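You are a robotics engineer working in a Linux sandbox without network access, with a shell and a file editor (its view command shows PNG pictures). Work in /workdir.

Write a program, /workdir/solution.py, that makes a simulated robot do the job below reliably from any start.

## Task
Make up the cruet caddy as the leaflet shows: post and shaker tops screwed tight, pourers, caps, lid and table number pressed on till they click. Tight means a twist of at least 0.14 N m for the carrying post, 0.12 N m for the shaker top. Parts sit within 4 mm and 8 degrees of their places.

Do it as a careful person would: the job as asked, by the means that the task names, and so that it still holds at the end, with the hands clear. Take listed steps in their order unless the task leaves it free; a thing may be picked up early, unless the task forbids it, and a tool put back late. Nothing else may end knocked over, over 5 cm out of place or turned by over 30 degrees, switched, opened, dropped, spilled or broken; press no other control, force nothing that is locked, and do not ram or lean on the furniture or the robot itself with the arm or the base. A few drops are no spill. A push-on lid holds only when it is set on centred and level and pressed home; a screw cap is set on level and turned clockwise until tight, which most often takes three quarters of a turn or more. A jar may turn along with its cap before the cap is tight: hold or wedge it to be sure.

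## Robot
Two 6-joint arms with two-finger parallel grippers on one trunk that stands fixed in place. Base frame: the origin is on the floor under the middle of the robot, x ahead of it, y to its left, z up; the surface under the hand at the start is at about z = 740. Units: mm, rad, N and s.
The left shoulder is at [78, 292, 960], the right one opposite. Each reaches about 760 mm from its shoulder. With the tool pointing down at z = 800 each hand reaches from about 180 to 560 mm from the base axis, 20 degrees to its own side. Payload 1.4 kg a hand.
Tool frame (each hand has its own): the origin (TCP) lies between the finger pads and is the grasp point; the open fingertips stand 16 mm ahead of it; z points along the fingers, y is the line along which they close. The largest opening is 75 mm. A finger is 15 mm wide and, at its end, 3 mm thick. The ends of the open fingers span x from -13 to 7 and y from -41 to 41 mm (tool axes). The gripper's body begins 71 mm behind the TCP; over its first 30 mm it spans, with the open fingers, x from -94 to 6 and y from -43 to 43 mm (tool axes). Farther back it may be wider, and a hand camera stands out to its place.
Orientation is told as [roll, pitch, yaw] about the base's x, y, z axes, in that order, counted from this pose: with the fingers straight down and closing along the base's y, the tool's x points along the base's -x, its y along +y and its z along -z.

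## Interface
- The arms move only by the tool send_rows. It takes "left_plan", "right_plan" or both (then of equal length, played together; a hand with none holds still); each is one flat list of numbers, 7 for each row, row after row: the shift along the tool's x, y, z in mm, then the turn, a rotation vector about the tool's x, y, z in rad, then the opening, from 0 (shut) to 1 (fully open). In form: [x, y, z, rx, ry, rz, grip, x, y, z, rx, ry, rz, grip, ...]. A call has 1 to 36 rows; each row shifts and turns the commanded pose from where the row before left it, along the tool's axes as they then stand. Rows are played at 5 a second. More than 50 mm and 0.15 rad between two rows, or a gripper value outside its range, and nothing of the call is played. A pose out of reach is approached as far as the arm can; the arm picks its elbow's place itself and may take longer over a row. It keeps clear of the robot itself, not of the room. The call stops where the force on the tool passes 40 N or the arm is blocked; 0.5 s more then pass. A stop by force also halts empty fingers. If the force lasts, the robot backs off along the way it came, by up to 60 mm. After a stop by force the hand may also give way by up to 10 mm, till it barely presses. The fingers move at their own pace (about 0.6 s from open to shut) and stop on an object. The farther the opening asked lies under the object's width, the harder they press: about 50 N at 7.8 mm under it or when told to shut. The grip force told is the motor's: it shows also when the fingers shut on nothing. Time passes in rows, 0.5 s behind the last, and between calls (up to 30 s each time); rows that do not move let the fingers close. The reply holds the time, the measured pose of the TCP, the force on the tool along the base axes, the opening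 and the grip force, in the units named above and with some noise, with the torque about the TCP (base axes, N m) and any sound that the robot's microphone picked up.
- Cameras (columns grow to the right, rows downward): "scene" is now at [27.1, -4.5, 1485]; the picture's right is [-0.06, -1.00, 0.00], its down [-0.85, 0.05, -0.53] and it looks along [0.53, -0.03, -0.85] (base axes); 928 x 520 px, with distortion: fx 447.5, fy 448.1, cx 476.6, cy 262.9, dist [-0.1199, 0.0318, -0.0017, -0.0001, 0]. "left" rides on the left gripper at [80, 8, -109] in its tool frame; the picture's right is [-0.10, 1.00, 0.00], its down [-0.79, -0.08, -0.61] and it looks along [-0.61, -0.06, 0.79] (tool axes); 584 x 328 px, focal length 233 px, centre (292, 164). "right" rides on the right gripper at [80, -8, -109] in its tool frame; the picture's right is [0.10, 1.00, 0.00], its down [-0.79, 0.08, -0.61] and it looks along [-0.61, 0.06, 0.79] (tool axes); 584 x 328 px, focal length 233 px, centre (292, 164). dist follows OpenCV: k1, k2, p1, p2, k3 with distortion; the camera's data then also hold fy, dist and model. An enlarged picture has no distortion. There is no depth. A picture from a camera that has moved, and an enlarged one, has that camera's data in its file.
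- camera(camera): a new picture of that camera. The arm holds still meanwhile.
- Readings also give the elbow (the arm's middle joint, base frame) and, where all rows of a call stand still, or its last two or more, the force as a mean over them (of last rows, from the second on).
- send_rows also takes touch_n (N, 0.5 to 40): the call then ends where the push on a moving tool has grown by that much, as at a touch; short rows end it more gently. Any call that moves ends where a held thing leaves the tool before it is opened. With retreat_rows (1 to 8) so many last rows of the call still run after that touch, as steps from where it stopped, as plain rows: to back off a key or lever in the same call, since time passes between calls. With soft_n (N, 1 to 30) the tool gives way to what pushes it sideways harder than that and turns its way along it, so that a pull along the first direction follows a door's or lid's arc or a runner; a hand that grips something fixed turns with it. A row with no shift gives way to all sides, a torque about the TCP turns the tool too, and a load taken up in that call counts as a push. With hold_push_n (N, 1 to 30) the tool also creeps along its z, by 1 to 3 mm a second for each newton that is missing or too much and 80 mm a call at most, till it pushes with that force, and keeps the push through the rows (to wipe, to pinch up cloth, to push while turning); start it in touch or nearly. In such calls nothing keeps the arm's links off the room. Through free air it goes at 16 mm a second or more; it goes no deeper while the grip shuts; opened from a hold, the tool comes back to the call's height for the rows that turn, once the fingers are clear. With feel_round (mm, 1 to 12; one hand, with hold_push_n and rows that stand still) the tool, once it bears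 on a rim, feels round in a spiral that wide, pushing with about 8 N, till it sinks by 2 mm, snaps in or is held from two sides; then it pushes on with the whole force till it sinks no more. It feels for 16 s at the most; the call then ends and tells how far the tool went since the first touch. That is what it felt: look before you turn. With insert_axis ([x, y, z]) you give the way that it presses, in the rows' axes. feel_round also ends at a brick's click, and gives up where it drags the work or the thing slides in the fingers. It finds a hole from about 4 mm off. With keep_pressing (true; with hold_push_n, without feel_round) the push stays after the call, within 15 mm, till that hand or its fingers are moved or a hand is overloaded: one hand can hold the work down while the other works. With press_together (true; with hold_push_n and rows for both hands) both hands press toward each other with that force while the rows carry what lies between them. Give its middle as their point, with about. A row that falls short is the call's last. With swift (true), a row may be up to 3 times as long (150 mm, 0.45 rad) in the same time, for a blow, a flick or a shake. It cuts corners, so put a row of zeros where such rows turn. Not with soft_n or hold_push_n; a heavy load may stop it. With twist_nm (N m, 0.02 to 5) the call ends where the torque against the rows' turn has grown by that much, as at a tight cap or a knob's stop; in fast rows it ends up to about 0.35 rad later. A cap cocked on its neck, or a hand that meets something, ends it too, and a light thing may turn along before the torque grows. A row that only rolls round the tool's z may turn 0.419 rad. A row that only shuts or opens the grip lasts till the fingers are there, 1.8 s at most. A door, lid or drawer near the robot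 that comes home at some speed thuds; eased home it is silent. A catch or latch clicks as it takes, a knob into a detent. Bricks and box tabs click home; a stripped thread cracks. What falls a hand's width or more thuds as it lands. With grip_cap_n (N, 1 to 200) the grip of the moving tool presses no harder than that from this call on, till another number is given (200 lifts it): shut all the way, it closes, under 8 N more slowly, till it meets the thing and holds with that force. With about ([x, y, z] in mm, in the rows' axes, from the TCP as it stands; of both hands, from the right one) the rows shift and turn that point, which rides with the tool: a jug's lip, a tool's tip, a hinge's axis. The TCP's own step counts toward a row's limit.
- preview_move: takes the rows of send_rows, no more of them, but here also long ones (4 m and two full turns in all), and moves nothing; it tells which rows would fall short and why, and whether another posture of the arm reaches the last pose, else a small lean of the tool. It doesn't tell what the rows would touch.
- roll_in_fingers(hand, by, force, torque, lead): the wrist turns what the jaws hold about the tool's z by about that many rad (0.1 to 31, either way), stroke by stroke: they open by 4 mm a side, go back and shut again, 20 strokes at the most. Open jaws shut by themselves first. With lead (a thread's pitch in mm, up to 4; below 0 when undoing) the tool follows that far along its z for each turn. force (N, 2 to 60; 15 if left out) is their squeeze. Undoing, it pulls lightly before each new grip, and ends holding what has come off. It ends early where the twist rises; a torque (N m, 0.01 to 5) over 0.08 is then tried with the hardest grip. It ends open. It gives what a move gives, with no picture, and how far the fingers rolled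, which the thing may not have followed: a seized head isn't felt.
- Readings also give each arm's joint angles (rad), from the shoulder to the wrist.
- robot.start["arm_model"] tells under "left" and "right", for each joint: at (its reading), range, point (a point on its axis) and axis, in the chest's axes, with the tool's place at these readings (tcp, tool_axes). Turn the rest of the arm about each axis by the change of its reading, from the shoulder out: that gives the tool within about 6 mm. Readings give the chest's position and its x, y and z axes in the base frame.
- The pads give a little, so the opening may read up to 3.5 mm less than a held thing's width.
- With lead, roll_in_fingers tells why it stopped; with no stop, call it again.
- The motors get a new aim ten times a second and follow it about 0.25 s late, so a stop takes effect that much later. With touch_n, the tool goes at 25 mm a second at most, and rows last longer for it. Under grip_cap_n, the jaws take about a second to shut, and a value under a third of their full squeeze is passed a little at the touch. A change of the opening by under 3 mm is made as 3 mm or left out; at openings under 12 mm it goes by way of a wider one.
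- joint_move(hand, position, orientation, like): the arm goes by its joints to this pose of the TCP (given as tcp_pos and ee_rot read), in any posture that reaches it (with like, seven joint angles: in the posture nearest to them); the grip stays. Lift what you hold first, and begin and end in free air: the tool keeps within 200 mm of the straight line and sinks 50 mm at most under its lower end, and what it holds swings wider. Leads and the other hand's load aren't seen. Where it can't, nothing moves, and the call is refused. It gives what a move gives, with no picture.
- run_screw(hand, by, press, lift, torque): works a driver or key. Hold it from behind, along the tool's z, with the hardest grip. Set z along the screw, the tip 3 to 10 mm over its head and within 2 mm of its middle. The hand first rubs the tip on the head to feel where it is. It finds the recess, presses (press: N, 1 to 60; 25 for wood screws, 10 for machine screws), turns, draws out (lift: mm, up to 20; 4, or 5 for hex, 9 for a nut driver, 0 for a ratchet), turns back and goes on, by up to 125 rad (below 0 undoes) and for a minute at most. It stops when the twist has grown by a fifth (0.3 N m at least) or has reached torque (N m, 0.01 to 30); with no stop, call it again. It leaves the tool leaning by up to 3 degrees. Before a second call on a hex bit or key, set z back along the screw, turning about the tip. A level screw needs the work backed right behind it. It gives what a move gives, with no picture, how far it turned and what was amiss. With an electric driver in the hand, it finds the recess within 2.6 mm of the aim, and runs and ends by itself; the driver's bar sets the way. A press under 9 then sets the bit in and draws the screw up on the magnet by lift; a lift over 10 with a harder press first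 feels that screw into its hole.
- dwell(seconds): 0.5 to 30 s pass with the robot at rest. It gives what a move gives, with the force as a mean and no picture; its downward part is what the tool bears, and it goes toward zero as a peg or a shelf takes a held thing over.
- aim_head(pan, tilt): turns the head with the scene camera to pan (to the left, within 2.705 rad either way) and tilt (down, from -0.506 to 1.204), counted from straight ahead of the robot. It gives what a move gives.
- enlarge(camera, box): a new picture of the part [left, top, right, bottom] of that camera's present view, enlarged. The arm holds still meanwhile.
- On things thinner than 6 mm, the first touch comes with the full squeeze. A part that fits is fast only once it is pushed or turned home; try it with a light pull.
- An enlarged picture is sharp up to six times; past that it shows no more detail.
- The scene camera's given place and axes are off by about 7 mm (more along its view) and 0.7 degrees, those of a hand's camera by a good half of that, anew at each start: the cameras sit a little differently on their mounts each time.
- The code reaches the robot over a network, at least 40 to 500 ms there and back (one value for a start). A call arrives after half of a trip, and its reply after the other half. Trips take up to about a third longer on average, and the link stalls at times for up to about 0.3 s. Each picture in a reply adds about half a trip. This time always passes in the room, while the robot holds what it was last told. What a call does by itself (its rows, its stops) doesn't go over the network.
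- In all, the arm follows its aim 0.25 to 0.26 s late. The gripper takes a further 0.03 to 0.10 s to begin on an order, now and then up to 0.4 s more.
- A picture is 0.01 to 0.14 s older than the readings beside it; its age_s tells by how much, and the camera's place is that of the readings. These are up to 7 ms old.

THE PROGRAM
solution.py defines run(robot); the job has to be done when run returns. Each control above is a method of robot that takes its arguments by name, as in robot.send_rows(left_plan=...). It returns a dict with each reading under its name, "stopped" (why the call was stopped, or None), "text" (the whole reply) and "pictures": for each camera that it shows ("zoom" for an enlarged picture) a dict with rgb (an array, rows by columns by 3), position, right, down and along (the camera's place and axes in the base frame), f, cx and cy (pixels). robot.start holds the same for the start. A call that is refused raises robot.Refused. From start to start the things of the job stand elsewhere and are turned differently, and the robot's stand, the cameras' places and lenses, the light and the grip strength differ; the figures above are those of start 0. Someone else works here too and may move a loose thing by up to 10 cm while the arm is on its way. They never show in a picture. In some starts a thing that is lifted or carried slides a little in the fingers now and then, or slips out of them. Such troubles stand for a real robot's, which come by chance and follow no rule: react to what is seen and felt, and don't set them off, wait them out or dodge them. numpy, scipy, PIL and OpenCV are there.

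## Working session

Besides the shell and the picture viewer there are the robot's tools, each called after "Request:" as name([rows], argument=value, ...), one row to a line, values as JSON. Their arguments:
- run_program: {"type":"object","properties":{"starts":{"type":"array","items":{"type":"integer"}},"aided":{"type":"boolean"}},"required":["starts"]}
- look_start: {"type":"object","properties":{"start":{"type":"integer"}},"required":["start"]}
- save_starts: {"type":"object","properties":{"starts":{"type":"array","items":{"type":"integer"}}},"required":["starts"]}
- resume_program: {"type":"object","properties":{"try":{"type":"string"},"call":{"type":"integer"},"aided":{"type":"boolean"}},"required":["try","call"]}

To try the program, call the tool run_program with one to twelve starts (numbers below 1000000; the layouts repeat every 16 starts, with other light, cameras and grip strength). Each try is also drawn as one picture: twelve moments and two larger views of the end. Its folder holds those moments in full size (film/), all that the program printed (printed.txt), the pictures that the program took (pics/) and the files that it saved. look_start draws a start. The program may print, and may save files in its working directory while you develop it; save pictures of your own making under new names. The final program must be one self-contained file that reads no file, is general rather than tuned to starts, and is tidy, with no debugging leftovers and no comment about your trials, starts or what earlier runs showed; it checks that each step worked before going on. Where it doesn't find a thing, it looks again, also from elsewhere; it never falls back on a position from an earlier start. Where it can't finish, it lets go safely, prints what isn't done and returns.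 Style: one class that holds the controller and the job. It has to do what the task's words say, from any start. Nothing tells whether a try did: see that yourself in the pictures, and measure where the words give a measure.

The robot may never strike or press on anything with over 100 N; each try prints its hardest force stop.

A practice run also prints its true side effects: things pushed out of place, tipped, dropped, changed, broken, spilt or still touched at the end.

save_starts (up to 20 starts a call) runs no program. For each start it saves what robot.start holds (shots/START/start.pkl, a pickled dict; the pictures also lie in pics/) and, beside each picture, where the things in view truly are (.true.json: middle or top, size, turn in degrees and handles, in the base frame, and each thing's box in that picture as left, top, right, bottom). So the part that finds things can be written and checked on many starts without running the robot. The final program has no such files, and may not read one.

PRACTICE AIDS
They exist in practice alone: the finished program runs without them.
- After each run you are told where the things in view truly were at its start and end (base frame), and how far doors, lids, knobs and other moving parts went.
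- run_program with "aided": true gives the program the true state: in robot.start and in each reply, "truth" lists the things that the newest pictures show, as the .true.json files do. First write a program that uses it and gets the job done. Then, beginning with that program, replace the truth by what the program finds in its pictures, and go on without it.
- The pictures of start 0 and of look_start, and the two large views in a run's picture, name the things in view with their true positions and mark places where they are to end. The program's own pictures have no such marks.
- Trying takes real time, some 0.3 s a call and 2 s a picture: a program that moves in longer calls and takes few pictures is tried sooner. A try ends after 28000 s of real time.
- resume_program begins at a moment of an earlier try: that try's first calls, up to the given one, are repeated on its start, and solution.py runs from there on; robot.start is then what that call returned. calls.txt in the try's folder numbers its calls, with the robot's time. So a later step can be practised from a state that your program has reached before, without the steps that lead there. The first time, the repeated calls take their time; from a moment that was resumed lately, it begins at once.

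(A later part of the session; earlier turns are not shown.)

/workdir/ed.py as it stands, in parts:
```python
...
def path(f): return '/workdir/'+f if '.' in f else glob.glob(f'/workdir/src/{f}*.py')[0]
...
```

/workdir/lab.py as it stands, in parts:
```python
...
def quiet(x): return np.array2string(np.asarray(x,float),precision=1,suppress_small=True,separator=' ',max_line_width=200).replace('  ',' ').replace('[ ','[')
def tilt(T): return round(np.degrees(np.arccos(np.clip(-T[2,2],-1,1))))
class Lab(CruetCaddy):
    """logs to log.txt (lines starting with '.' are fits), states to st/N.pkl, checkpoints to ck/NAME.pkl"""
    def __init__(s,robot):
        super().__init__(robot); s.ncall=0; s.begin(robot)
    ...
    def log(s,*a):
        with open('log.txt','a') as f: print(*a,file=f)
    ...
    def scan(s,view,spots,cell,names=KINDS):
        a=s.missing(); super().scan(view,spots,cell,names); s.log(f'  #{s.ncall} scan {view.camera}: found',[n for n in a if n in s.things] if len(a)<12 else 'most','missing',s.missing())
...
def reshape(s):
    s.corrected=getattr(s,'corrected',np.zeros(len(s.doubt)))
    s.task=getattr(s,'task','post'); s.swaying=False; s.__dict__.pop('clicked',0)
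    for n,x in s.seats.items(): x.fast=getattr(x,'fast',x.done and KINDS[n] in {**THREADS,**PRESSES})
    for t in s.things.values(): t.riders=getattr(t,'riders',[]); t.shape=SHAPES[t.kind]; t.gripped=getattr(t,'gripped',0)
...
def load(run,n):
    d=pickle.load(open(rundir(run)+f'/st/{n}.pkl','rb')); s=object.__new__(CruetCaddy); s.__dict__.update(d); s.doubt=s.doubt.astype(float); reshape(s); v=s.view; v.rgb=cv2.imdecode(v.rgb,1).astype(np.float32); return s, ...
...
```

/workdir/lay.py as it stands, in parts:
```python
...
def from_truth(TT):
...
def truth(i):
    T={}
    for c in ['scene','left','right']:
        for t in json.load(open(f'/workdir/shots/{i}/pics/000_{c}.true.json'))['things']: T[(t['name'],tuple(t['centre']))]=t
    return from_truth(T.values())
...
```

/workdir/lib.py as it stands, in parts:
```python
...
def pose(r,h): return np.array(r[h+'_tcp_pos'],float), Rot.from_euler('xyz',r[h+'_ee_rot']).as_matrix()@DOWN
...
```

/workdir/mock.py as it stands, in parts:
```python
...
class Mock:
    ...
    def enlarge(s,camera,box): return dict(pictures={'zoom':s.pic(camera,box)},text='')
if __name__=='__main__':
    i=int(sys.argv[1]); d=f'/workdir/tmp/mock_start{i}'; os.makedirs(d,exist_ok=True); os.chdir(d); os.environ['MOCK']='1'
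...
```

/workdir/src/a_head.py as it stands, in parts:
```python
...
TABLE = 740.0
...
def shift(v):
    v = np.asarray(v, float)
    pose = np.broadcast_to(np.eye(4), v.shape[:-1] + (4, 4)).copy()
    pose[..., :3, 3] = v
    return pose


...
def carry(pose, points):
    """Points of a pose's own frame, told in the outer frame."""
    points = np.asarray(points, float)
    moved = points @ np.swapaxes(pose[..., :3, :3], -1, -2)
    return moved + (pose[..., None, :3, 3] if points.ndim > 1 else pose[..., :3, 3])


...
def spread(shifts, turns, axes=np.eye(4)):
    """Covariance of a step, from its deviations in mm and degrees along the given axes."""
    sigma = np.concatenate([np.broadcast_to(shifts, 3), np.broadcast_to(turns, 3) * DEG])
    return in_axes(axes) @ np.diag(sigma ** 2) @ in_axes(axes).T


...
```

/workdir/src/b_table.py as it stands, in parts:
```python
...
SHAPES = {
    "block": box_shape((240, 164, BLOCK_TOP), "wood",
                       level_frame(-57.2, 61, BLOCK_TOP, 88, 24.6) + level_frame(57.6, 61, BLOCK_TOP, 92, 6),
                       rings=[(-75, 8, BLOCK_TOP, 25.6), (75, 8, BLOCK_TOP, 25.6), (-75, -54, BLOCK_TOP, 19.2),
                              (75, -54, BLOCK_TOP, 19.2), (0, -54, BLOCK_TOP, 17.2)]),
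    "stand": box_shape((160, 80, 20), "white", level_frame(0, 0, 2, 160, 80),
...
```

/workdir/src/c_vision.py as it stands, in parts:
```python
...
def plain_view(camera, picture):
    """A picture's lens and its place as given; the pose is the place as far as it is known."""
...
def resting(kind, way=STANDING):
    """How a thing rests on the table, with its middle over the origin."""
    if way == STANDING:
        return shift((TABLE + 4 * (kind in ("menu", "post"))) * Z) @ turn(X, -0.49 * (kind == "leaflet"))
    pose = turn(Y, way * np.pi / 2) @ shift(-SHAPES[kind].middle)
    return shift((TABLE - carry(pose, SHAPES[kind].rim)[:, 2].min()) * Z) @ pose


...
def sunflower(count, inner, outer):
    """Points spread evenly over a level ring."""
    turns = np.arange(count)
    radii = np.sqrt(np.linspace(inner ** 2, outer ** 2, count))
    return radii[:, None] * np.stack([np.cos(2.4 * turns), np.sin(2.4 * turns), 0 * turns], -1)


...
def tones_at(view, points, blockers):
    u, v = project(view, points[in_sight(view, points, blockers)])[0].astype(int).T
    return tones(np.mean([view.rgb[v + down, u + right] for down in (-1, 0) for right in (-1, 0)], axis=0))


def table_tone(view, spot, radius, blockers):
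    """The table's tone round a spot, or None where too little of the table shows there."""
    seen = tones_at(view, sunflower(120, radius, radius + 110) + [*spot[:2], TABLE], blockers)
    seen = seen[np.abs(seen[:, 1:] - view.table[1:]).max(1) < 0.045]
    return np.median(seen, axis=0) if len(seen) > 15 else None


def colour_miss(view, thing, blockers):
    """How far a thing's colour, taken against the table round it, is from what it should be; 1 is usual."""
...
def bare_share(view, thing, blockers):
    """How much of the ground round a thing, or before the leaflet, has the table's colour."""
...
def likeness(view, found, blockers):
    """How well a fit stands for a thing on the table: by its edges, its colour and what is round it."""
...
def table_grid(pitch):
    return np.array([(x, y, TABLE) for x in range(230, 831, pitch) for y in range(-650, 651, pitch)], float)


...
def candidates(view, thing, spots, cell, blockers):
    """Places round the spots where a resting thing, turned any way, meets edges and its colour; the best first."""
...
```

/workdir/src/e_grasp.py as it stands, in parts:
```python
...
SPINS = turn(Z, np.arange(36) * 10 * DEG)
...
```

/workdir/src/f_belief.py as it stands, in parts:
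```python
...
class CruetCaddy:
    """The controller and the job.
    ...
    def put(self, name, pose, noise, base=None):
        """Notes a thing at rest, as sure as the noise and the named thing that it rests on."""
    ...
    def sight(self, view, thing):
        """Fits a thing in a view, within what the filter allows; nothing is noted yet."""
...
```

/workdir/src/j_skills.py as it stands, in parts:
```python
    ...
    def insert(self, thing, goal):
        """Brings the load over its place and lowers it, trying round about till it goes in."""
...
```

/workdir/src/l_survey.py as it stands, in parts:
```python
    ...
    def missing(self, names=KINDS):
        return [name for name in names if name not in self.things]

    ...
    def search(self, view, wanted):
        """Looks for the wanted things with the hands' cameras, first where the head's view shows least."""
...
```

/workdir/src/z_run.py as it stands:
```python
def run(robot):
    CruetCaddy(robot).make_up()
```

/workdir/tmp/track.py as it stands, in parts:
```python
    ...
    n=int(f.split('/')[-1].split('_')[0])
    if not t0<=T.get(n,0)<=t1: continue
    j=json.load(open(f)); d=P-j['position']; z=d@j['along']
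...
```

```bash
cd /workdir && cat src/b_table.py | sed -n 1,84p | cut -c1-150; ./py tmp/track.py 063_106 "[520,40,780]" 500 1000 260 24
```

```text
BLOCK_TOP = 30.0
CRUET = [(0, 0), (22.5, 0), (24.2, 2.3), (24.2, 66), (22.4, 75.4), (18.4, 82), (14.5, 88.4), (11.8, 95),
         (11.4, 108.3), (12.3, 109.3), (12.3, 111.1), (11.4, 112.1), (8, 112.1), (8, 90), (0, 90)]
CRUET_STRIPES = (34.1, 36.1, 56.3, 58.3)
SHAKER = [(0, 0), (16.5, 0), (18.05, 2.1), (18.05, 46), (17, 49.4), (13.6, 49.4), (13.6, 62.3), (11.4, 62.3),
          (11.4, 56), (0, 56)]
SHAKER_STRIPES = (24.2, 25.5, 42.7, 44)
SHAPES = {
    "block": box_shape((240, 164, BLOCK_TOP), "wood",
                       level_frame(-57.2, 61, BLOCK_TOP, 88, 24.6) + level_frame(57.6, 61, BLOCK_TOP, 92, 6),
                       rings=[(-75, 8, BLOCK_TOP, 25.6), (75, 8, BLOCK_TOP, 25.6), (-75, -54, BLOCK_TOP, 19.2),
                              (75, -54, BLOCK_TOP, 19.2), (0, -54, BLOCK_TOP, 17.2)]),
    "stand": box_shape((160, 80, 20), "white", level_frame(0, 0, 2, 160, 80),
                       rings=[(-50, 0, 20, 8.15), (0, 0, 20, 8.15), (55, 0, 20, 13.7)]),
    "holder": box_shape((100, 50, 20), "wood"),
    "leaflet": box_shape((424, 4, 300), "white", coloured=((-210, -2, 0), (210, 2, 30))),
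    "menu": box_shape((89.4, 3.6, 124.8), "red", [((-44.7, y, 99.7), (44.7, y, 99.7)) for y in (-1.8, 1.8)],
                      ((-44.7, -1.8, 100), (44.7, 1.8, 124.8))),
    "napkins": rounded(box_shape((85, 22, 85), "white", [line for y in (-11, 11) for size in (73, 75) for line in carry(
        shift([0, y, 42.5]) @ turn(X, np.pi / 2), level_frame(0, 0, 0, size, size))])),
    "oil": turned_shape(CRUET, (2, 10, 12), "green", (14, 10, 80), CRUET_STRIPES),
    "vinegar": turned_shape(CRUET, (2, 10, 12), "red", (14, 10, 80), CRUET_STRIPES),
    "salt": turned_shape(SHAKER, (2, 6, 7), "white", (11, 5, 50), SHAKER_STRIPES),
    "pepper": turned_shape(SHAKER, (2, 6, 7), "black", (11, 5, 50), SHAKER_STRIPES),
    "pot": turned_shape([(0, 0), (14.5, 0), (16, 2.6), (16, 45), (13, 45), (13, 54), (10.9, 54), (10, 54), (10, 68),
                         (0, 68)], (2, 3, 5), "yellow", (10, 5, 38), (21.8, 23, 38.5, 39.8)),
    "lid": turned_shape([(0, 0), (16, 0), (16, 25.6), (15.1, 25.6), (15.1, 29), (8, 30.5), (0, 31)], (1, 2, 4),
                        "blue", (10, 5, 27)),
    "top": turned_shape([(0, 0), (17.45, 0), (17.45, 12.2), (15.95, 15.9), (8, 17.8), (1, 18.3), (0, 18.3)],
                        (1, 2, 3, 5), "steel", (8, 14, 17)),
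    "number": turned_shape([(0, 0), (16.1, 0), (16.1, 21.6), (13, 24.6), (0, 24.6)], (1, 2, 3), "white", (9, 15, 24)),
    "post": turned_shape([(0, 0), (12.5, 0), (12.5, 13), (6, 13.5), (6, 101), (7, 101), (13.95, 108), (13.95, 133),
                          (10.4, 137.7), (3.5, 137.7), (3.5, 148), (0, 148)], (1, 2, 6, 7, 10), "wood", (8, 112, 134)),
    "pourer": turned_shape([(0, 0), (6.5, 0), (7.5, 1), (7.5, 10.5), (11.5, 10.5), (11.5, 20.2), (10.2, 21.4),
                            (4.4, 21.4), (3.05, 31.2), (2.75, 50.5), (0, 50.5)], (2, 4, 5, 9), "wood", (4, 1, 9)),
    "cap": turned_shape([(0, 0), (3.3, 0), (6.55, 0), (7.15, 0.6), (7.15, 16), (4.9, 18), (0, 18)], (1, 3, 4, 5), "black",
                        (4, 3, 15), (10.9,)),
}

# Brightness, redness and blueness against the table, as logarithms of ratios, and their tolerances.
COLOURS = {
    "wood": ((-0.35, 0.21, -0.29), (0.35, 0.08, 0.1)), "green": ((-0.62, -0.4, -0.58), (0.35, 0.15, 0.2)),
    "red": ((-0.75, 0.87, 0.1), (0.45, 0.25, 0.13)), "white": ((0.25, -0.02, 0.07), (0.18, 0.06, 0.07)),
    "black": ((-1.03, 0, 0.1), (0.3, 0.08, 0.1)), "yellow": ((-0.45, 0.2, -1.1), (0.3, 0.1, 0.35)),
    "steel": ((-0.2, 0, 0.03), (0.2, 0.05, 0.06)), "blue": ((-0.5, -0.48, 0.71), (0.35, 0.2, 0.25)),
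}

# Where a part may be gripped: at which height, how far behind the fingertips, and how little that is liked.
CRUET_GRIPS = (60, 14, 0), (50, 14, 0.5), (104.5, 8, 5)
SHAKER_GRIPS = (39, 10, 0), (34, 10, 0.5)
GRIPS = {
    "oil": CRUET_GRIPS, "vinegar": CRUET_GRIPS, "salt": SHAKER_GRIPS, "pepper": SHAKER_GRIPS,
    "pot": ((37, 10, 0), (33, 10, 0.5)), "lid": ((18, 10, 0), (22, 10, 0.5)), "top": ((12.5, 7, 0),),
    "number": ((13, 9, 0), (16, 9, 0.5)), "post": ((123, 13, 0),), "pourer": ((16, 7, 0), (41, 7, 3)),
    "cap": ((10, 7, 0), (5, 7, 2), (14, 7, 2)), "menu": ((108, 14, 0), (90, 14, 0.5)), "napkins": ((70, 14, 0), (58, 14, 0.5)),
}
# The ways to rest on the table, as quarter turns from upright, and those in which a part is set down, if not just standing.
STANDING, LYING, INVERTED = range(3)
RESTS = {"menu": (), "post": (), "pourer": (LYING,), "cap": (STANDING, LYING)}

# The leaflet's steps, and for each part: what it sits on, where, and how deep it goes in. The heights
# of the screwed parts are those before screwing.
STEPS = (("post",), ("number",), ("menu", "napkins"), ("oil", "vinegar"), ("pourer 1", "pourer 2"), ("cap 1", "cap 2"),
         ("salt", "pot", "pepper"), ("top 1", "top 2"), ("lid",))
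SEATS = {
    "post": ("block", (0, 8, 34), 8), "number": ("post", (0, 0, 136.6), 11.4),
    "menu": ("block", (57.6, 61, 12), 18), "napkins": ("block", (-57.0, 61, 12), 18),
    "oil": ("block", (-75, 8, 12), 18), "vinegar": ("block", (75, 8, 12), 18),
    "pourer 1": ("oil", (0, 0, 100.5), 11.5), "pourer 2": ("vinegar", (0, 0, 100.5), 11.5),
    "cap 1": ("pourer 1", (0, 0, 40), 10.5), "cap 2": ("pourer 2", (0, 0, 40), 10.5),
    "salt": ("block", (-75, -54, 12), 18), "pot": ("block", (0, -54, 12), 18), "pepper": ("block", (75, -54, 12), 18),
    "top 1": ("salt", (0, 0, 56), 6.3), "top 2": ("pepper", (0, 0, 56), 6.3), "lid": ("pot", (0, 0, 45), 23),
}
# Screwed parts: the thread's pitch and length.
THREADS = {"post": (1.0, 4.0), "top": (3.0, 6.0)}
# Pressed parts: the push that the grip can give them, and the height and opening for a push with the fingertips.
PRESSES = {"number": (20, 24.6, 0), "pourer": (8, 21.4, 13), "cap": (8, 18, 0), "lid": (20, 31, 0)}
# What stands at a fixed place on another thing at first.
PARTNERS = {"post": ("stand", (55, 0, 4)), "holder": ("menu", (0, 0, -4))}
# Where a part is tried till it goes in: along the way in which its place is most in doubt, and across it.
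PECKS = ((0, 0), (0, 0), (1.5, 0), (-1.5, 0), (0, 1.3), (0, -1.3), (1.8, 1.4), (-1.8, -1.4), (1.8, -1.4), (-1.8, 1.4),
         (3.2, 0), (-3.2, 0))


107
```

View /workdir/tmp/a.png

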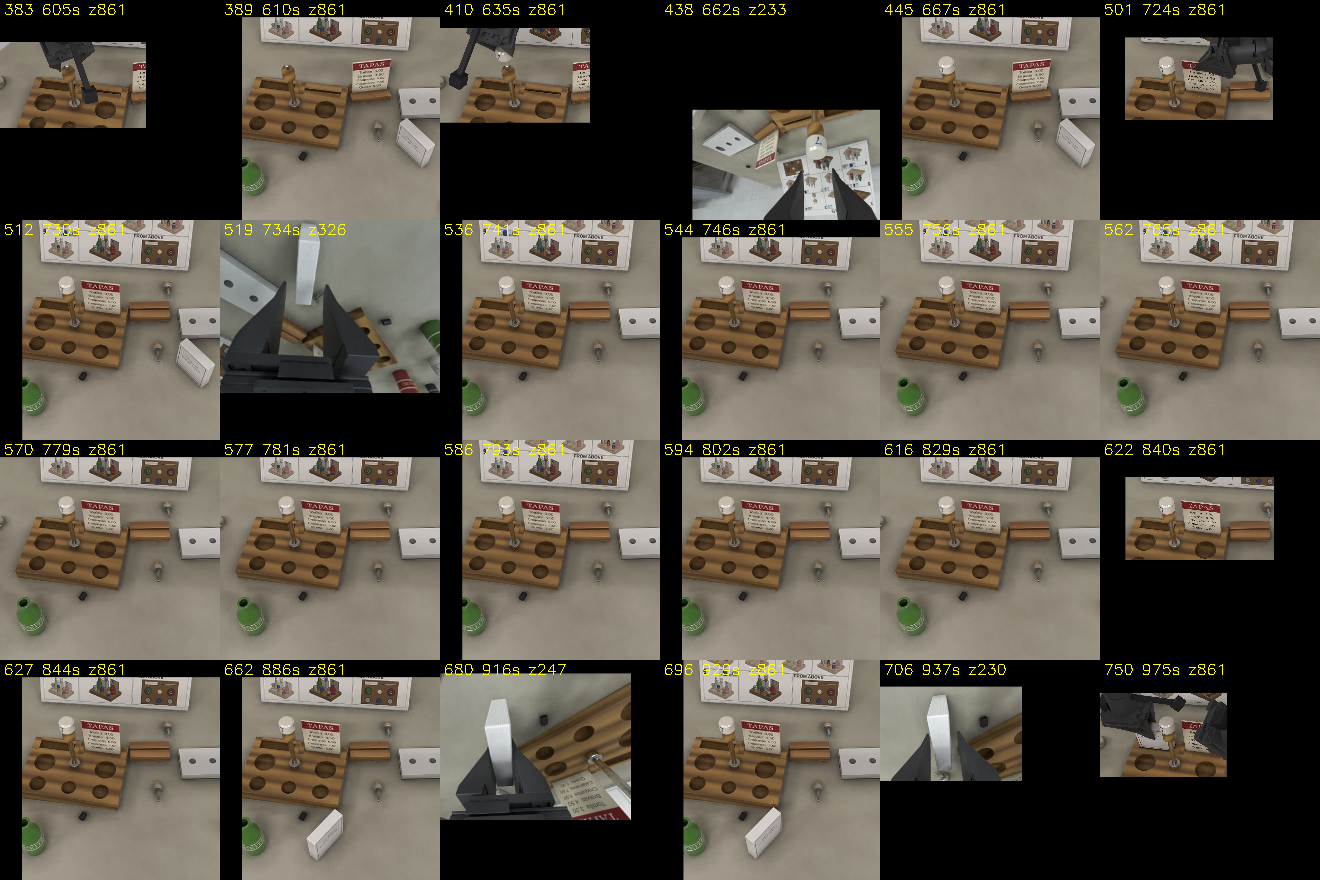

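```bash
cd /workdir && ./py tmp/track.py 063_106 "[527,62,865]" 1230 1860 50 36; awk '$2>1230 && $2<1860' runs/063_start106/calls.txt | awk '{printf "%s ", substr($4,1,1)} END {print ""}' | sed 's/ //g' | fold -w 200
```

```text
160
sssssssssdceeseeeeesdcesdessssdesdceesssdceesssssssssssssssdceesssdceesdcceeessssssssssssssssdceecesdssssssssssssssssssdsdssdceecessssssssssssdssssssdsssdceecesssssssdsssssssssssssdssssdceecesssssssss
sssdsdssdsssssdceecesssssssssssssssssssdceecessssssssssssdsssssdssssdceecesssssssssssssssssssdceecessssdceecessssssssssssssssssssdceecessssssssssssdceecesdssssssssssssdsssssssssdeeeeeeessdceessdceesdc
ceeessssssssssssssssssdceecessssssssssssssssssdceecessssdceecessssssssssssssdceecesssdceecesssssssssssssssssdceecesssdceecessssssssssssssssssdceecessdceecessssssssssssssssdceecesssssssssssssssdceecess
ssssssssssssssssdceecessssssssssssssssdcesssssssssssdeeeeeesdcesdesssdesdceesssdceesssssssssssss
```

View /workdir/tmp/a.png

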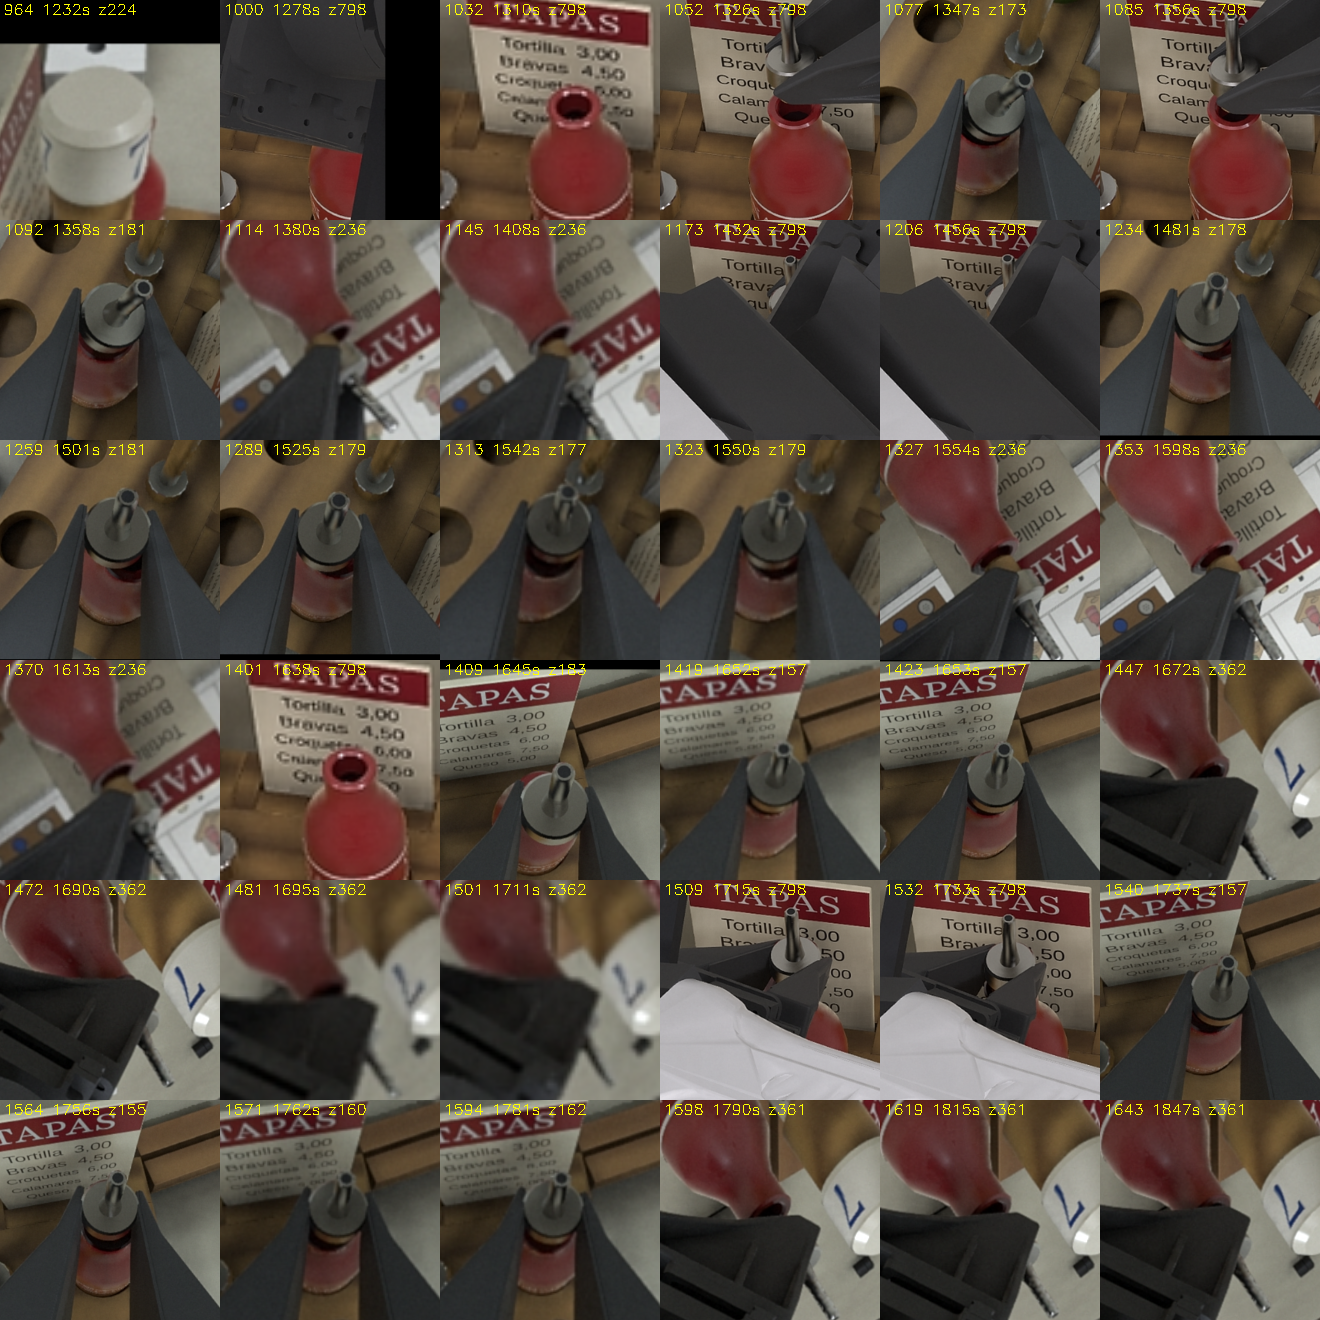

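```bash
cd /workdir && grep -n -A6 "def table_grid" src/c_vision.py; ./py tmp/track.py 063_105 "[211,326,770]" 0 2700 100 36; cat runs/063_start105/printed.txt
```

```text
368:def table_grid(pitch):
369-    return np.array([(x, y, TABLE) for x in range(230, 831, pitch) for y in range(-650, 651, pitch)], float)
370-
371-
372-def unexplained(view, factor, known):
373-    """The edge maps and tones of a view at a smaller size, without what the known things account for."""
374-    small = shrunk(view, factor)
salt: the salt is not to be found
salt: the salt is not to be found
The caddy is made up.Traceback (most recent call last):
  File "/workdir/tmp/track.py", line 14, in <module>
    cv2.putText(c,f'{n} {T[n]:.0f}s z{z:.0f}',(3,14),0,.5,(0,255,255)); ims.append(c)
                         ~^^^
KeyError: 0
```

```bash
cd /workdir && sed -i 's/if not t0<=T.get(n,0)<=t1/if not t0<=T.get(n,-1)<=t1/' tmp/track.py; ./py tmp/track.py 063_105 "[211,326,770]" 0 2700 100 36; sed -n 372,424p src/c_vision.py
```

```text
104
def unexplained(view, factor, known):
    """The edge maps and tones of a view at a smaller size, without what the known things account for."""
    small = shrunk(view, factor)
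    free = np.ones(small.rgb.shape[:2], np.uint8)
    for thing in known:
        for part in thing.shape.skin:
            pixels, depth = project(small, carry(thing.pose, part))
            if depth.min() > 20:
                hull = cv2.convexHull(pixels.round().astype(np.int32))
                cv2.fillConvexPoly(free, hull, 0)
                cv2.polylines(free, [hull], True, 0, 2)
    return changed(small, edges=[edges * free for edges in small.edges], free=free)


def candidates(view, thing, spots, cell, blockers):
    """Places round the spots where a resting thing, turned any way, meets edges and its colour; the best first."""
    round_about = is_turned(thing) and abs(thing.pose[2, 2]) > 0.99
    spins = NO_SPIN if round_about else SPINS if thing.kind != "leaflet" else turn(Z, np.arange(-120, -59, 5) * DEG)
    usual, tolerance = COLOURS[thing.shape.colour]
    levels, found = {}, []
    for spot in spots:
        table = table_tone(view, spot, 0, blockers)
        if table is None or thing.kind == "leaflet" and spot[0] < 600:
            continue
        scale = view.f / np.linalg.norm(spot - view.pose[:3, 3])
        factor = int(2 ** np.clip(np.round(np.log2(scale * thing.shape.radius / 20)), 0, 3))
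        if factor not in levels:
            levels[factor] = unexplained(view, factor, [other for other in blockers if hasattr(other, "shape")
                                                        and (other.name != "block" or spot[2] == TABLE)])
        small, reach = levels[factor], int(0.6 * cell * scale / factor) + 1
        anchor, span = project(small, spot)[0], reach + 3 * thing.shape.radius * scale / factor
        low, high = (np.clip(anchor + way * span, 0, small.size).astype(int) for way in (-1, 1))
        crop = np.s_[low[1]:high[1], low[0]:high[0]]
        tint = small.free[crop] / (1 + np.sum(((tones(small.rgb[crop]) - table - usual) / tolerance) ** 4, -1) / 3)
        for spin in spins:
            pose = shift(spot - TABLE * Z) @ spin @ thing.pose
            _, pixels, normals = contour(small, changed(thing, pose=pose), (), 2.5)
            score, count = edge_scores(small, pixels, normals, reach), len(pixels)
            if score.max() < 0.03 and spin[0, 0] == 1:
                break
            pixels = project(small, carry(pose, thing.shape.spots[::2]))[0] - low
            score *= (0.4 + mean_over([tint], np.zeros(len(pixels), int), pixels, reach)) * min(count / 20, 1)
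            peaks = np.where(score == maximum_filter(score, 9), score, 0)
            for index in np.argpartition(-peaks.ravel(), 2)[:1 + round_about]:
                offset = np.array(np.unravel_index(index, score.shape)[::-1]) - reach
                found.append((peaks.flat[index], shift(on_level(small, anchor + offset, spot[2]) - spot) @ pose))
    chosen = []
    for _, pose in sorted(found, key=lambda candidate: -candidate[0])[:200]:
        if len(chosen) < 8 and all(way_length(pose, other) > 12 + 28 * (not round_about) for other in chosen):
            chosen.append(pose)
    return chosen
```

View /workdir/tmp/a.png

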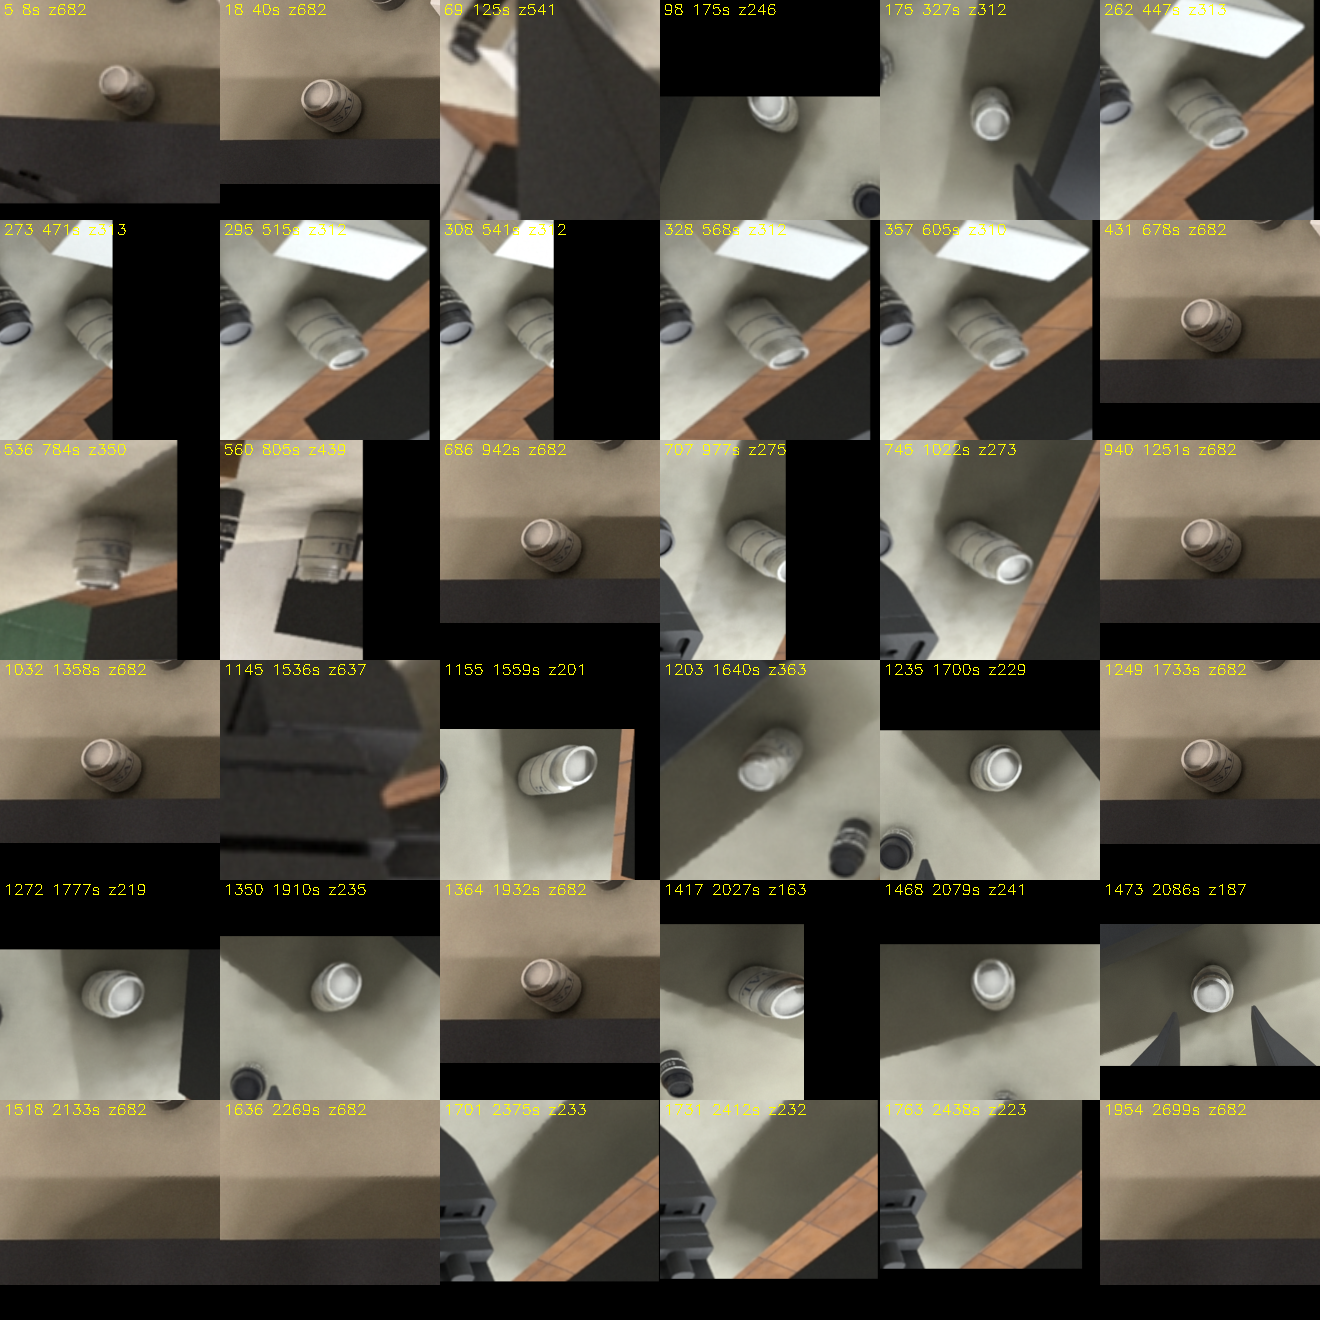

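```bash
cd /workdir && sed -n 300,367p src/c_vision.py; grep -n -A14 "^def plain_view" src/c_vision.py
```

```text
    return max(fits, key=lambda found: found.support - 0.004 * found.surprise, default=None)


def resting(kind, way=STANDING):
    """How a thing rests on the table, with its middle over the origin."""
    if way == STANDING:
        return shift((TABLE + 4 * (kind in ("menu", "post"))) * Z) @ turn(X, -0.49 * (kind == "leaflet"))
    pose = turn(Y, way * np.pi / 2) @ shift(-SHAPES[kind].middle)
    return shift((TABLE - carry(pose, SHAPES[kind].rim)[:, 2].min()) * Z) @ pose


def end_for_end(shape):
    return shift(shape.middle) @ turn(X, np.pi) @ shift(-shape.middle)


def sunflower(count, inner, outer):
    """Points spread evenly over a level ring."""
    turns = np.arange(count)
    radii = np.sqrt(np.linspace(inner ** 2, outer ** 2, count))
    return radii[:, None] * np.stack([np.cos(2.4 * turns), np.sin(2.4 * turns), 0 * turns], -1)


def tones(rgb):
    """Brightness, redness and blueness, as logarithms."""
    return np.log(rgb + 6.0) @ np.array([[1 / 3, 1, 0], [1 / 3, -1, -1], [1 / 3, 0, 1]])


def tones_at(view, points, blockers):
    u, v = project(view, points[in_sight(view, points, blockers)])[0].astype(int).T
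    return tones(np.mean([view.rgb[v + down, u + right] for down in (-1, 0) for right in (-1, 0)], axis=0))


def table_tone(view, spot, radius, blockers):
    """The table's tone round a spot, or None where too little of the table shows there."""
    seen = tones_at(view, sunflower(120, radius, radius + 110) + [*spot[:2], TABLE], blockers)
    seen = seen[np.abs(seen[:, 1:] - view.table[1:]).max(1) < 0.045]
    return np.median(seen, axis=0) if len(seen) > 15 else None


def colour_miss(view, thing, blockers):
    """How far a thing's colour, taken against the table round it, is from what it should be; 1 is usual."""
    others = [other for other in blockers if other.name != thing.name]
    seen = tones_at(view, carry(thing.pose, thing.shape.spots), others)
    table = table_tone(view, thing.pose[:3, 3], thing.shape.radius, [*others, thing])
    usual, tolerance = COLOURS[thing.shape.colour]
    return np.inf if table is None or len(seen) < 4 else np.abs((np.median(seen, axis=0) - table - usual) / tolerance).max()


def bare_share(view, thing, blockers):
    """How much of the ground round a thing, or before the leaflet, has the table's colour."""
    if thing.kind == "leaflet":
        middles = carry(thing.pose, np.outer(np.linspace(-190, 190, 8), X)) - 14 * unit(thing.pose[:3, 1] * [1, 1, 0])
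    else:
        middles = carry(thing.pose, thing.shape.middle) + SPINS[::4, :3, 0] * (thing.shape.radius + 10)
    patches = [tones_at(view, [*middle[:2], TABLE] + sunflower(16, 0, 9), [*blockers, thing]) for middle in middles]
    bare = [np.all(np.abs(np.median(patch, axis=0) - view.table) < (0.9, 0.04, 0.04)) for patch in patches if len(patch) > 5]
    return np.mean(bare) if bare else 1.0


def likeness(view, found, blockers):
    """How well a fit stands for a thing on the table: by its edges, its colour and what is round it."""
    shown = found.seen / len(contour(changed(view, centre=view.centre + 5000, size=view.size + 10000), found)[0])
    colour = np.clip(colour_miss(view, found, blockers) - 0.8, 0, 5) * (0.03 if found.kind in ("pourer", "leaflet") else 0.15)
    on_block = carry(found.pose, found.shape.rim)[:, 2].min() > TABLE + BLOCK_TOP / 2
    bare = 0.6 if on_block else bare_share(view, found, blockers)
    return found.support - 0.003 * found.surprise - 0.3 * max(0.7 - shown, 0) - colour - 0.5 * max(0.7 - bare, 0)


10:def plain_view(camera, picture):
11-    """A picture's lens and its place as given; the pose is the place as far as it is known."""
12-    rgb = picture["rgb"].astype(np.float32)
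13-    return Record(camera=camera, rgb=rgb, size=np.array(rgb.shape[1::-1]), f=picture["f"], levels={},
14-                  centre=np.array([picture["cx"], picture["cy"]]), bulge=np.array(picture.get("dist", (0, 0)))[:2],
15-                  given=camera_pose(picture), pose=camera_pose(picture),
16-                  faint=2.0 + 0.6 * np.median(np.abs(rgb[2:] - rgb[:-2]).mean(-1)))
17-
18-
19-def raw_pixels(view, points):
20-    """Where points lie in a camera's whole view, with its distortion, or else on its border."""
21-    flat = np.clip((project(view, points)[0] - view.centre) / view.f, -1.5, 1.5)
22-    squares = np.sum(flat ** 2, -1, keepdims=True)
23-    return np.clip(flat * (1 + view.bulge[0] * squares + view.bulge[1] * squares ** 2) * view.f + view.centre, 0, view.size)
24-
```

```bash
cd /workdir && cat > tmp/det.py <<'EOF'
from lay import *
from mock import Mock
def picview(run,n):
    f=glob.glob(f'/workdir/runs/{run.replace("_","_start")}/pics/{n:03d}_*.json')[0]; j=json.load(open(f)); j['rgb']=cv2.imread(f[:-4]+'png')[...,::-1]
    return plain_view('scene',j)
if __name__=='__main__':
  for n in (18,431,940,1155,1203,1235,1272,1350,1417,1468):
    v=picview('063_105',n); c=CruetCaddy(Mock(9)); c.blockers=lambda view:list(c.things.values())
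    spots=np.array([[230,350,740.],[230,250,740],[330,350,740]]); seen=tones_at(v,(spots[:,None]+sunflower(12,0,50)).reshape(-1,3),[]); v.table=np.median(seen,axis=0)
    model=Record(name='salt',kind='salt',shape=SHAPES['salt'],pose=resting('salt')); o=[]
    for P in candidates(v,model,spots[:1],100,[])[:8]:
        if np.linalg.norm(P[:2,3]-[211,326])>35: continue
        f=c.sight(v,c.put('salt',P,spread([4,4,.1],[.05,.05,6]))); del c.things['salt']
        if f:
            s=tones_at(v,carry(f.pose,f.shape.spots),[]); T=table_tone(v,f.pose[:3,3],f.shape.radius,[f])
            print(n,f.pose[:2,3],f'n{f.seen} sup {f.support:.2f} sur {f.surprise:.0f} col {colour_miss(v,f,[]):.1f}',T is not None and np.median(s,0)-T,f'bare {bare_share(v,f,[]):.2f} like {likeness(v,f,[]):.2f}'); o.append(1)
    if not o: print(n,'no candidate')
EOF
./py tmp/det.py
```

```text
18 [218.24 330.56] n214 sup 0.85 sur 3 col 3.7 [-0.42 -0.01  0.03] bare 0.44 like 0.28
431 [218.22 330.33] n147 sup 0.84 sur 2 col 3.4 [-0.36 -0.01  0.02] bare 0.44 like 0.31
940 [218.05 330.1 ] n148 sup 0.81 sur 3 col 3.7 [-0.42  0.    0.02] bare 0.44 like 0.24
1155 [206.64 328.85] n167 sup 0.85 sur 19 col 2.6 [-0.21  0.   -0.01] bare 0.80 like 0.53
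1203 [204.91 335.11] n82 sup 0.75 sur 0 col 3.2 [-0.32 -0.01  0.03] bare 0.50 like 0.29
1203 [205.04 334.01] n82 sup 0.74 sur 3 col 3.2 [-0.33 -0.01  0.03] bare 0.50 like 0.27
1235 [207.16 329.36] n186 sup 0.82 sur 4 col 1.5 [-0.02 -0.01  0.05] bare 0.57 like 0.63
1272 [209.07 330.33] n121 sup 0.83 sur 3 col 2.2 [-0.15 -0.01  0.04] bare 0.57 like 0.54
1272 [208.83 330.45] n114 sup 0.83 sur 8 col 2.2 [-0.15 -0.01  0.04] bare 0.57 like 0.53
1350 [207.48 329.54] n118 sup 0.83 sur 3 col 1.8 [-0.07 -0.01  0.05] bare 0.44 like 0.55
1417 [213.4  342.84] n88 sup 0.57 sur 1 col 1.1 [ 0.05 -0.02  0.07] bare 0.50 like 0.41
1417 [213.09 325.7 ] n119 sup 0.84 sur 4 col 4.7 [-0.59 -0.    0.02] bare 0.43 like 0.10
1468 [209.88 330.81] n117 sup 0.81 sur 2 col 1.0 [ 0.06 -0.01  0.06] bare 0.50 like 0.67
1468 [209.85 330.57] n119 sup 0.78 sur 13 col 1.1 [ 0.06 -0.01  0.06] bare 0.50 like 0.60
```

```bash
cd /workdir && cat > tmp/det2.py <<'EOF'
import sys; sys.path.insert(0,'/workdir/tmp')
from det import *
for n in (18,431,1155,1203,1235,1350,1417):
    v=picview('063_105',n); c=CruetCaddy(Mock(9)); c.blockers=lambda view:list(c.things.values())
    spots=np.array([[230,350,740.],[230,250,740],[330,350,740]]); seen=tones_at(v,(spots[:,None]+sunflower(12,0,50)).reshape(-1,3),[]); v.table=np.median(seen,axis=0)
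    f=c.sight(v,c.put('salt',shift([218 if n<1000 else 208,330,740]),spread([4,4,.1],[.05,.05,6])))
    middles = carry(f.pose, f.shape.middle) + SPINS[::4, :3, 0] * (f.shape.radius + 10)
    patches = [tones_at(v, [*m[:2], TABLE] + sunflower(16, 0, 9), [f]) for m in middles]
    print(n,f.shape.radius,np.median(tones_at(v,carry(f.pose,f.shape.spots),[]),0)-v.table,*[np.median(p,0)-v.table for p in patches if len(p)>5])
EOF
./py tmp/det2.py; ls runs/*/over.pkl | wc -l; ls tmp/*.py | tr '\n' ' '
```

```text
18 35.250141843686244 [-0.23 -0.01  0.03] [ 0.15 -0.   -0.01] [ 0.12  0.   -0.  ] [-0.06  0.02 -0.03] [-0.49  0.01 -0.04] [-0.89 -0.04  0.14] [-0.81 -0.04  0.16] [-0.71  0.01 -0.05] [-0.52  0.02 -0.07] [ 0.02  0.   -0.01]
431 35.250141843686244 [-0.18 -0.01  0.02] [ 0.16 -0.   -0.01] [ 0.13  0.   -0.01] [-0.06  0.02 -0.03] [-0.5   0.01 -0.05] [-0.92 -0.04  0.13] [-0.82 -0.04  0.16] [-0.65  0.02 -0.06] [-0.52  0.02 -0.07] [ 0.04  0.   -0.02]
1155 35.250141843686244 [-0.07 -0.   -0.  ] [ 0.03 -0.01 -0.01] [-0.01 -0.   -0.01] [-0.22  0.01 -0.02] [-0.7   0.01 -0.07] [-0.16 -0.   -0.01]
1203 35.250141843686244 [-0.25 -0.01  0.04] [-0.03 -0.   -0.01] [-0.12  0.02 -0.02] [-0.26  0.01 -0.03] [-0.62  0.01 -0.06] [-0.73  0.01 -0.06] [-0.86  0.01 -0.05] [-0.77  0.01 -0.06] [-0.36  0.   -0.03]
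1235 35.250141843686244 [ 0.17 -0.01  0.05] [ 0.11  0.   -0.02] [ 0.07  0.01 -0.02] [-0.13  0.01 -0.03] [-0.58  0.02 -0.07] [-0.63  0.01 -0.07] [-0.56  0.02 -0.08] [-0.09  0.01 -0.02]
1350 35.250141843686244 [ 0.16 -0.01  0.06] [ 0.1  -0.   -0.02] [ 0.08  0.   -0.01] [-0.12  0.01 -0.03] [-0.6   0.01 -0.07] [-0.67  0.01 -0.07] [-0.8   0.02 -0.07] [-0.67  0.02 -0.07] [-0.57  0.02 -0.07] [-0.1   0.   -0.02]
1417 35.250141843686244 [-0.48 -0.01  0.02] [ 0.02 -0.   -0.02] [ 0.02  0.   -0.02] [-0.75  0.01 -0.07] [-0.97  0.02 -0.08] [-0.85  0.01 -0.07] [-0.66  0.01 -0.07] [-0.22  0.   -0.02]
8
```

```bash
cd /workdir && cat > tmp/reg.py <<'EOF'
from lab import *
import re as RE
out=open(sys.argv[1],'w'); seen=set(); part=int(sys.argv[2]); todo=[]
for d in sorted(glob.glob('/workdir/runs/0*_start*/st'))[::-1]:
    run=d.split('/')[-2]; i=int(run.split('start')[1]); L=open(d+'/../log.txt').read()
    m=RE.search(r'#(\d+) scan scene: found most',L)
    if not m or i in seen or not os.path.exists(f'{d}/{m[1]}.pkl') or int(m[1])>30: continue
    seen.add(i); todo.append((run.replace('start',''),int(m[1]),i))
for run,n,i in todo[part::2]:
    s,v=load(run,n); T=truth(i%16); T.update({k:t for k,t in from_truth(s.truth or []).items() if ' ' not in k or k not in T}); t0=time.time()
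    s.scan(v,table_grid(100),100); bad=[]
    for name,t in s.things.items():
        C=[np.linalg.norm((carry(x.pose,x.shape.middle)-carry(t.pose,t.shape.middle))[:2]) for x in T.values() if x.kind==t.kind]
        if C and min(C)>25: bad.append(f'{name}@{quiet(t.pose[:2,3])}')
    print(run,'missing',s.missing(),'WRONG'*bool(bad),bad,file=out,flush=True)
EOF
mkdir -p tmp/reg; (time (./py tmp/reg.py tmp/reg/a0.txt 0 & ./py tmp/reg.py tmp/reg/a1.txt 1; wait)) 2>&1 | tail -5; cat tmp/reg/a?.txt
```

```text
Still running in the background as job /tmp/bash_jobs.1000/e3fbeed68d90 (pid 14891).
```

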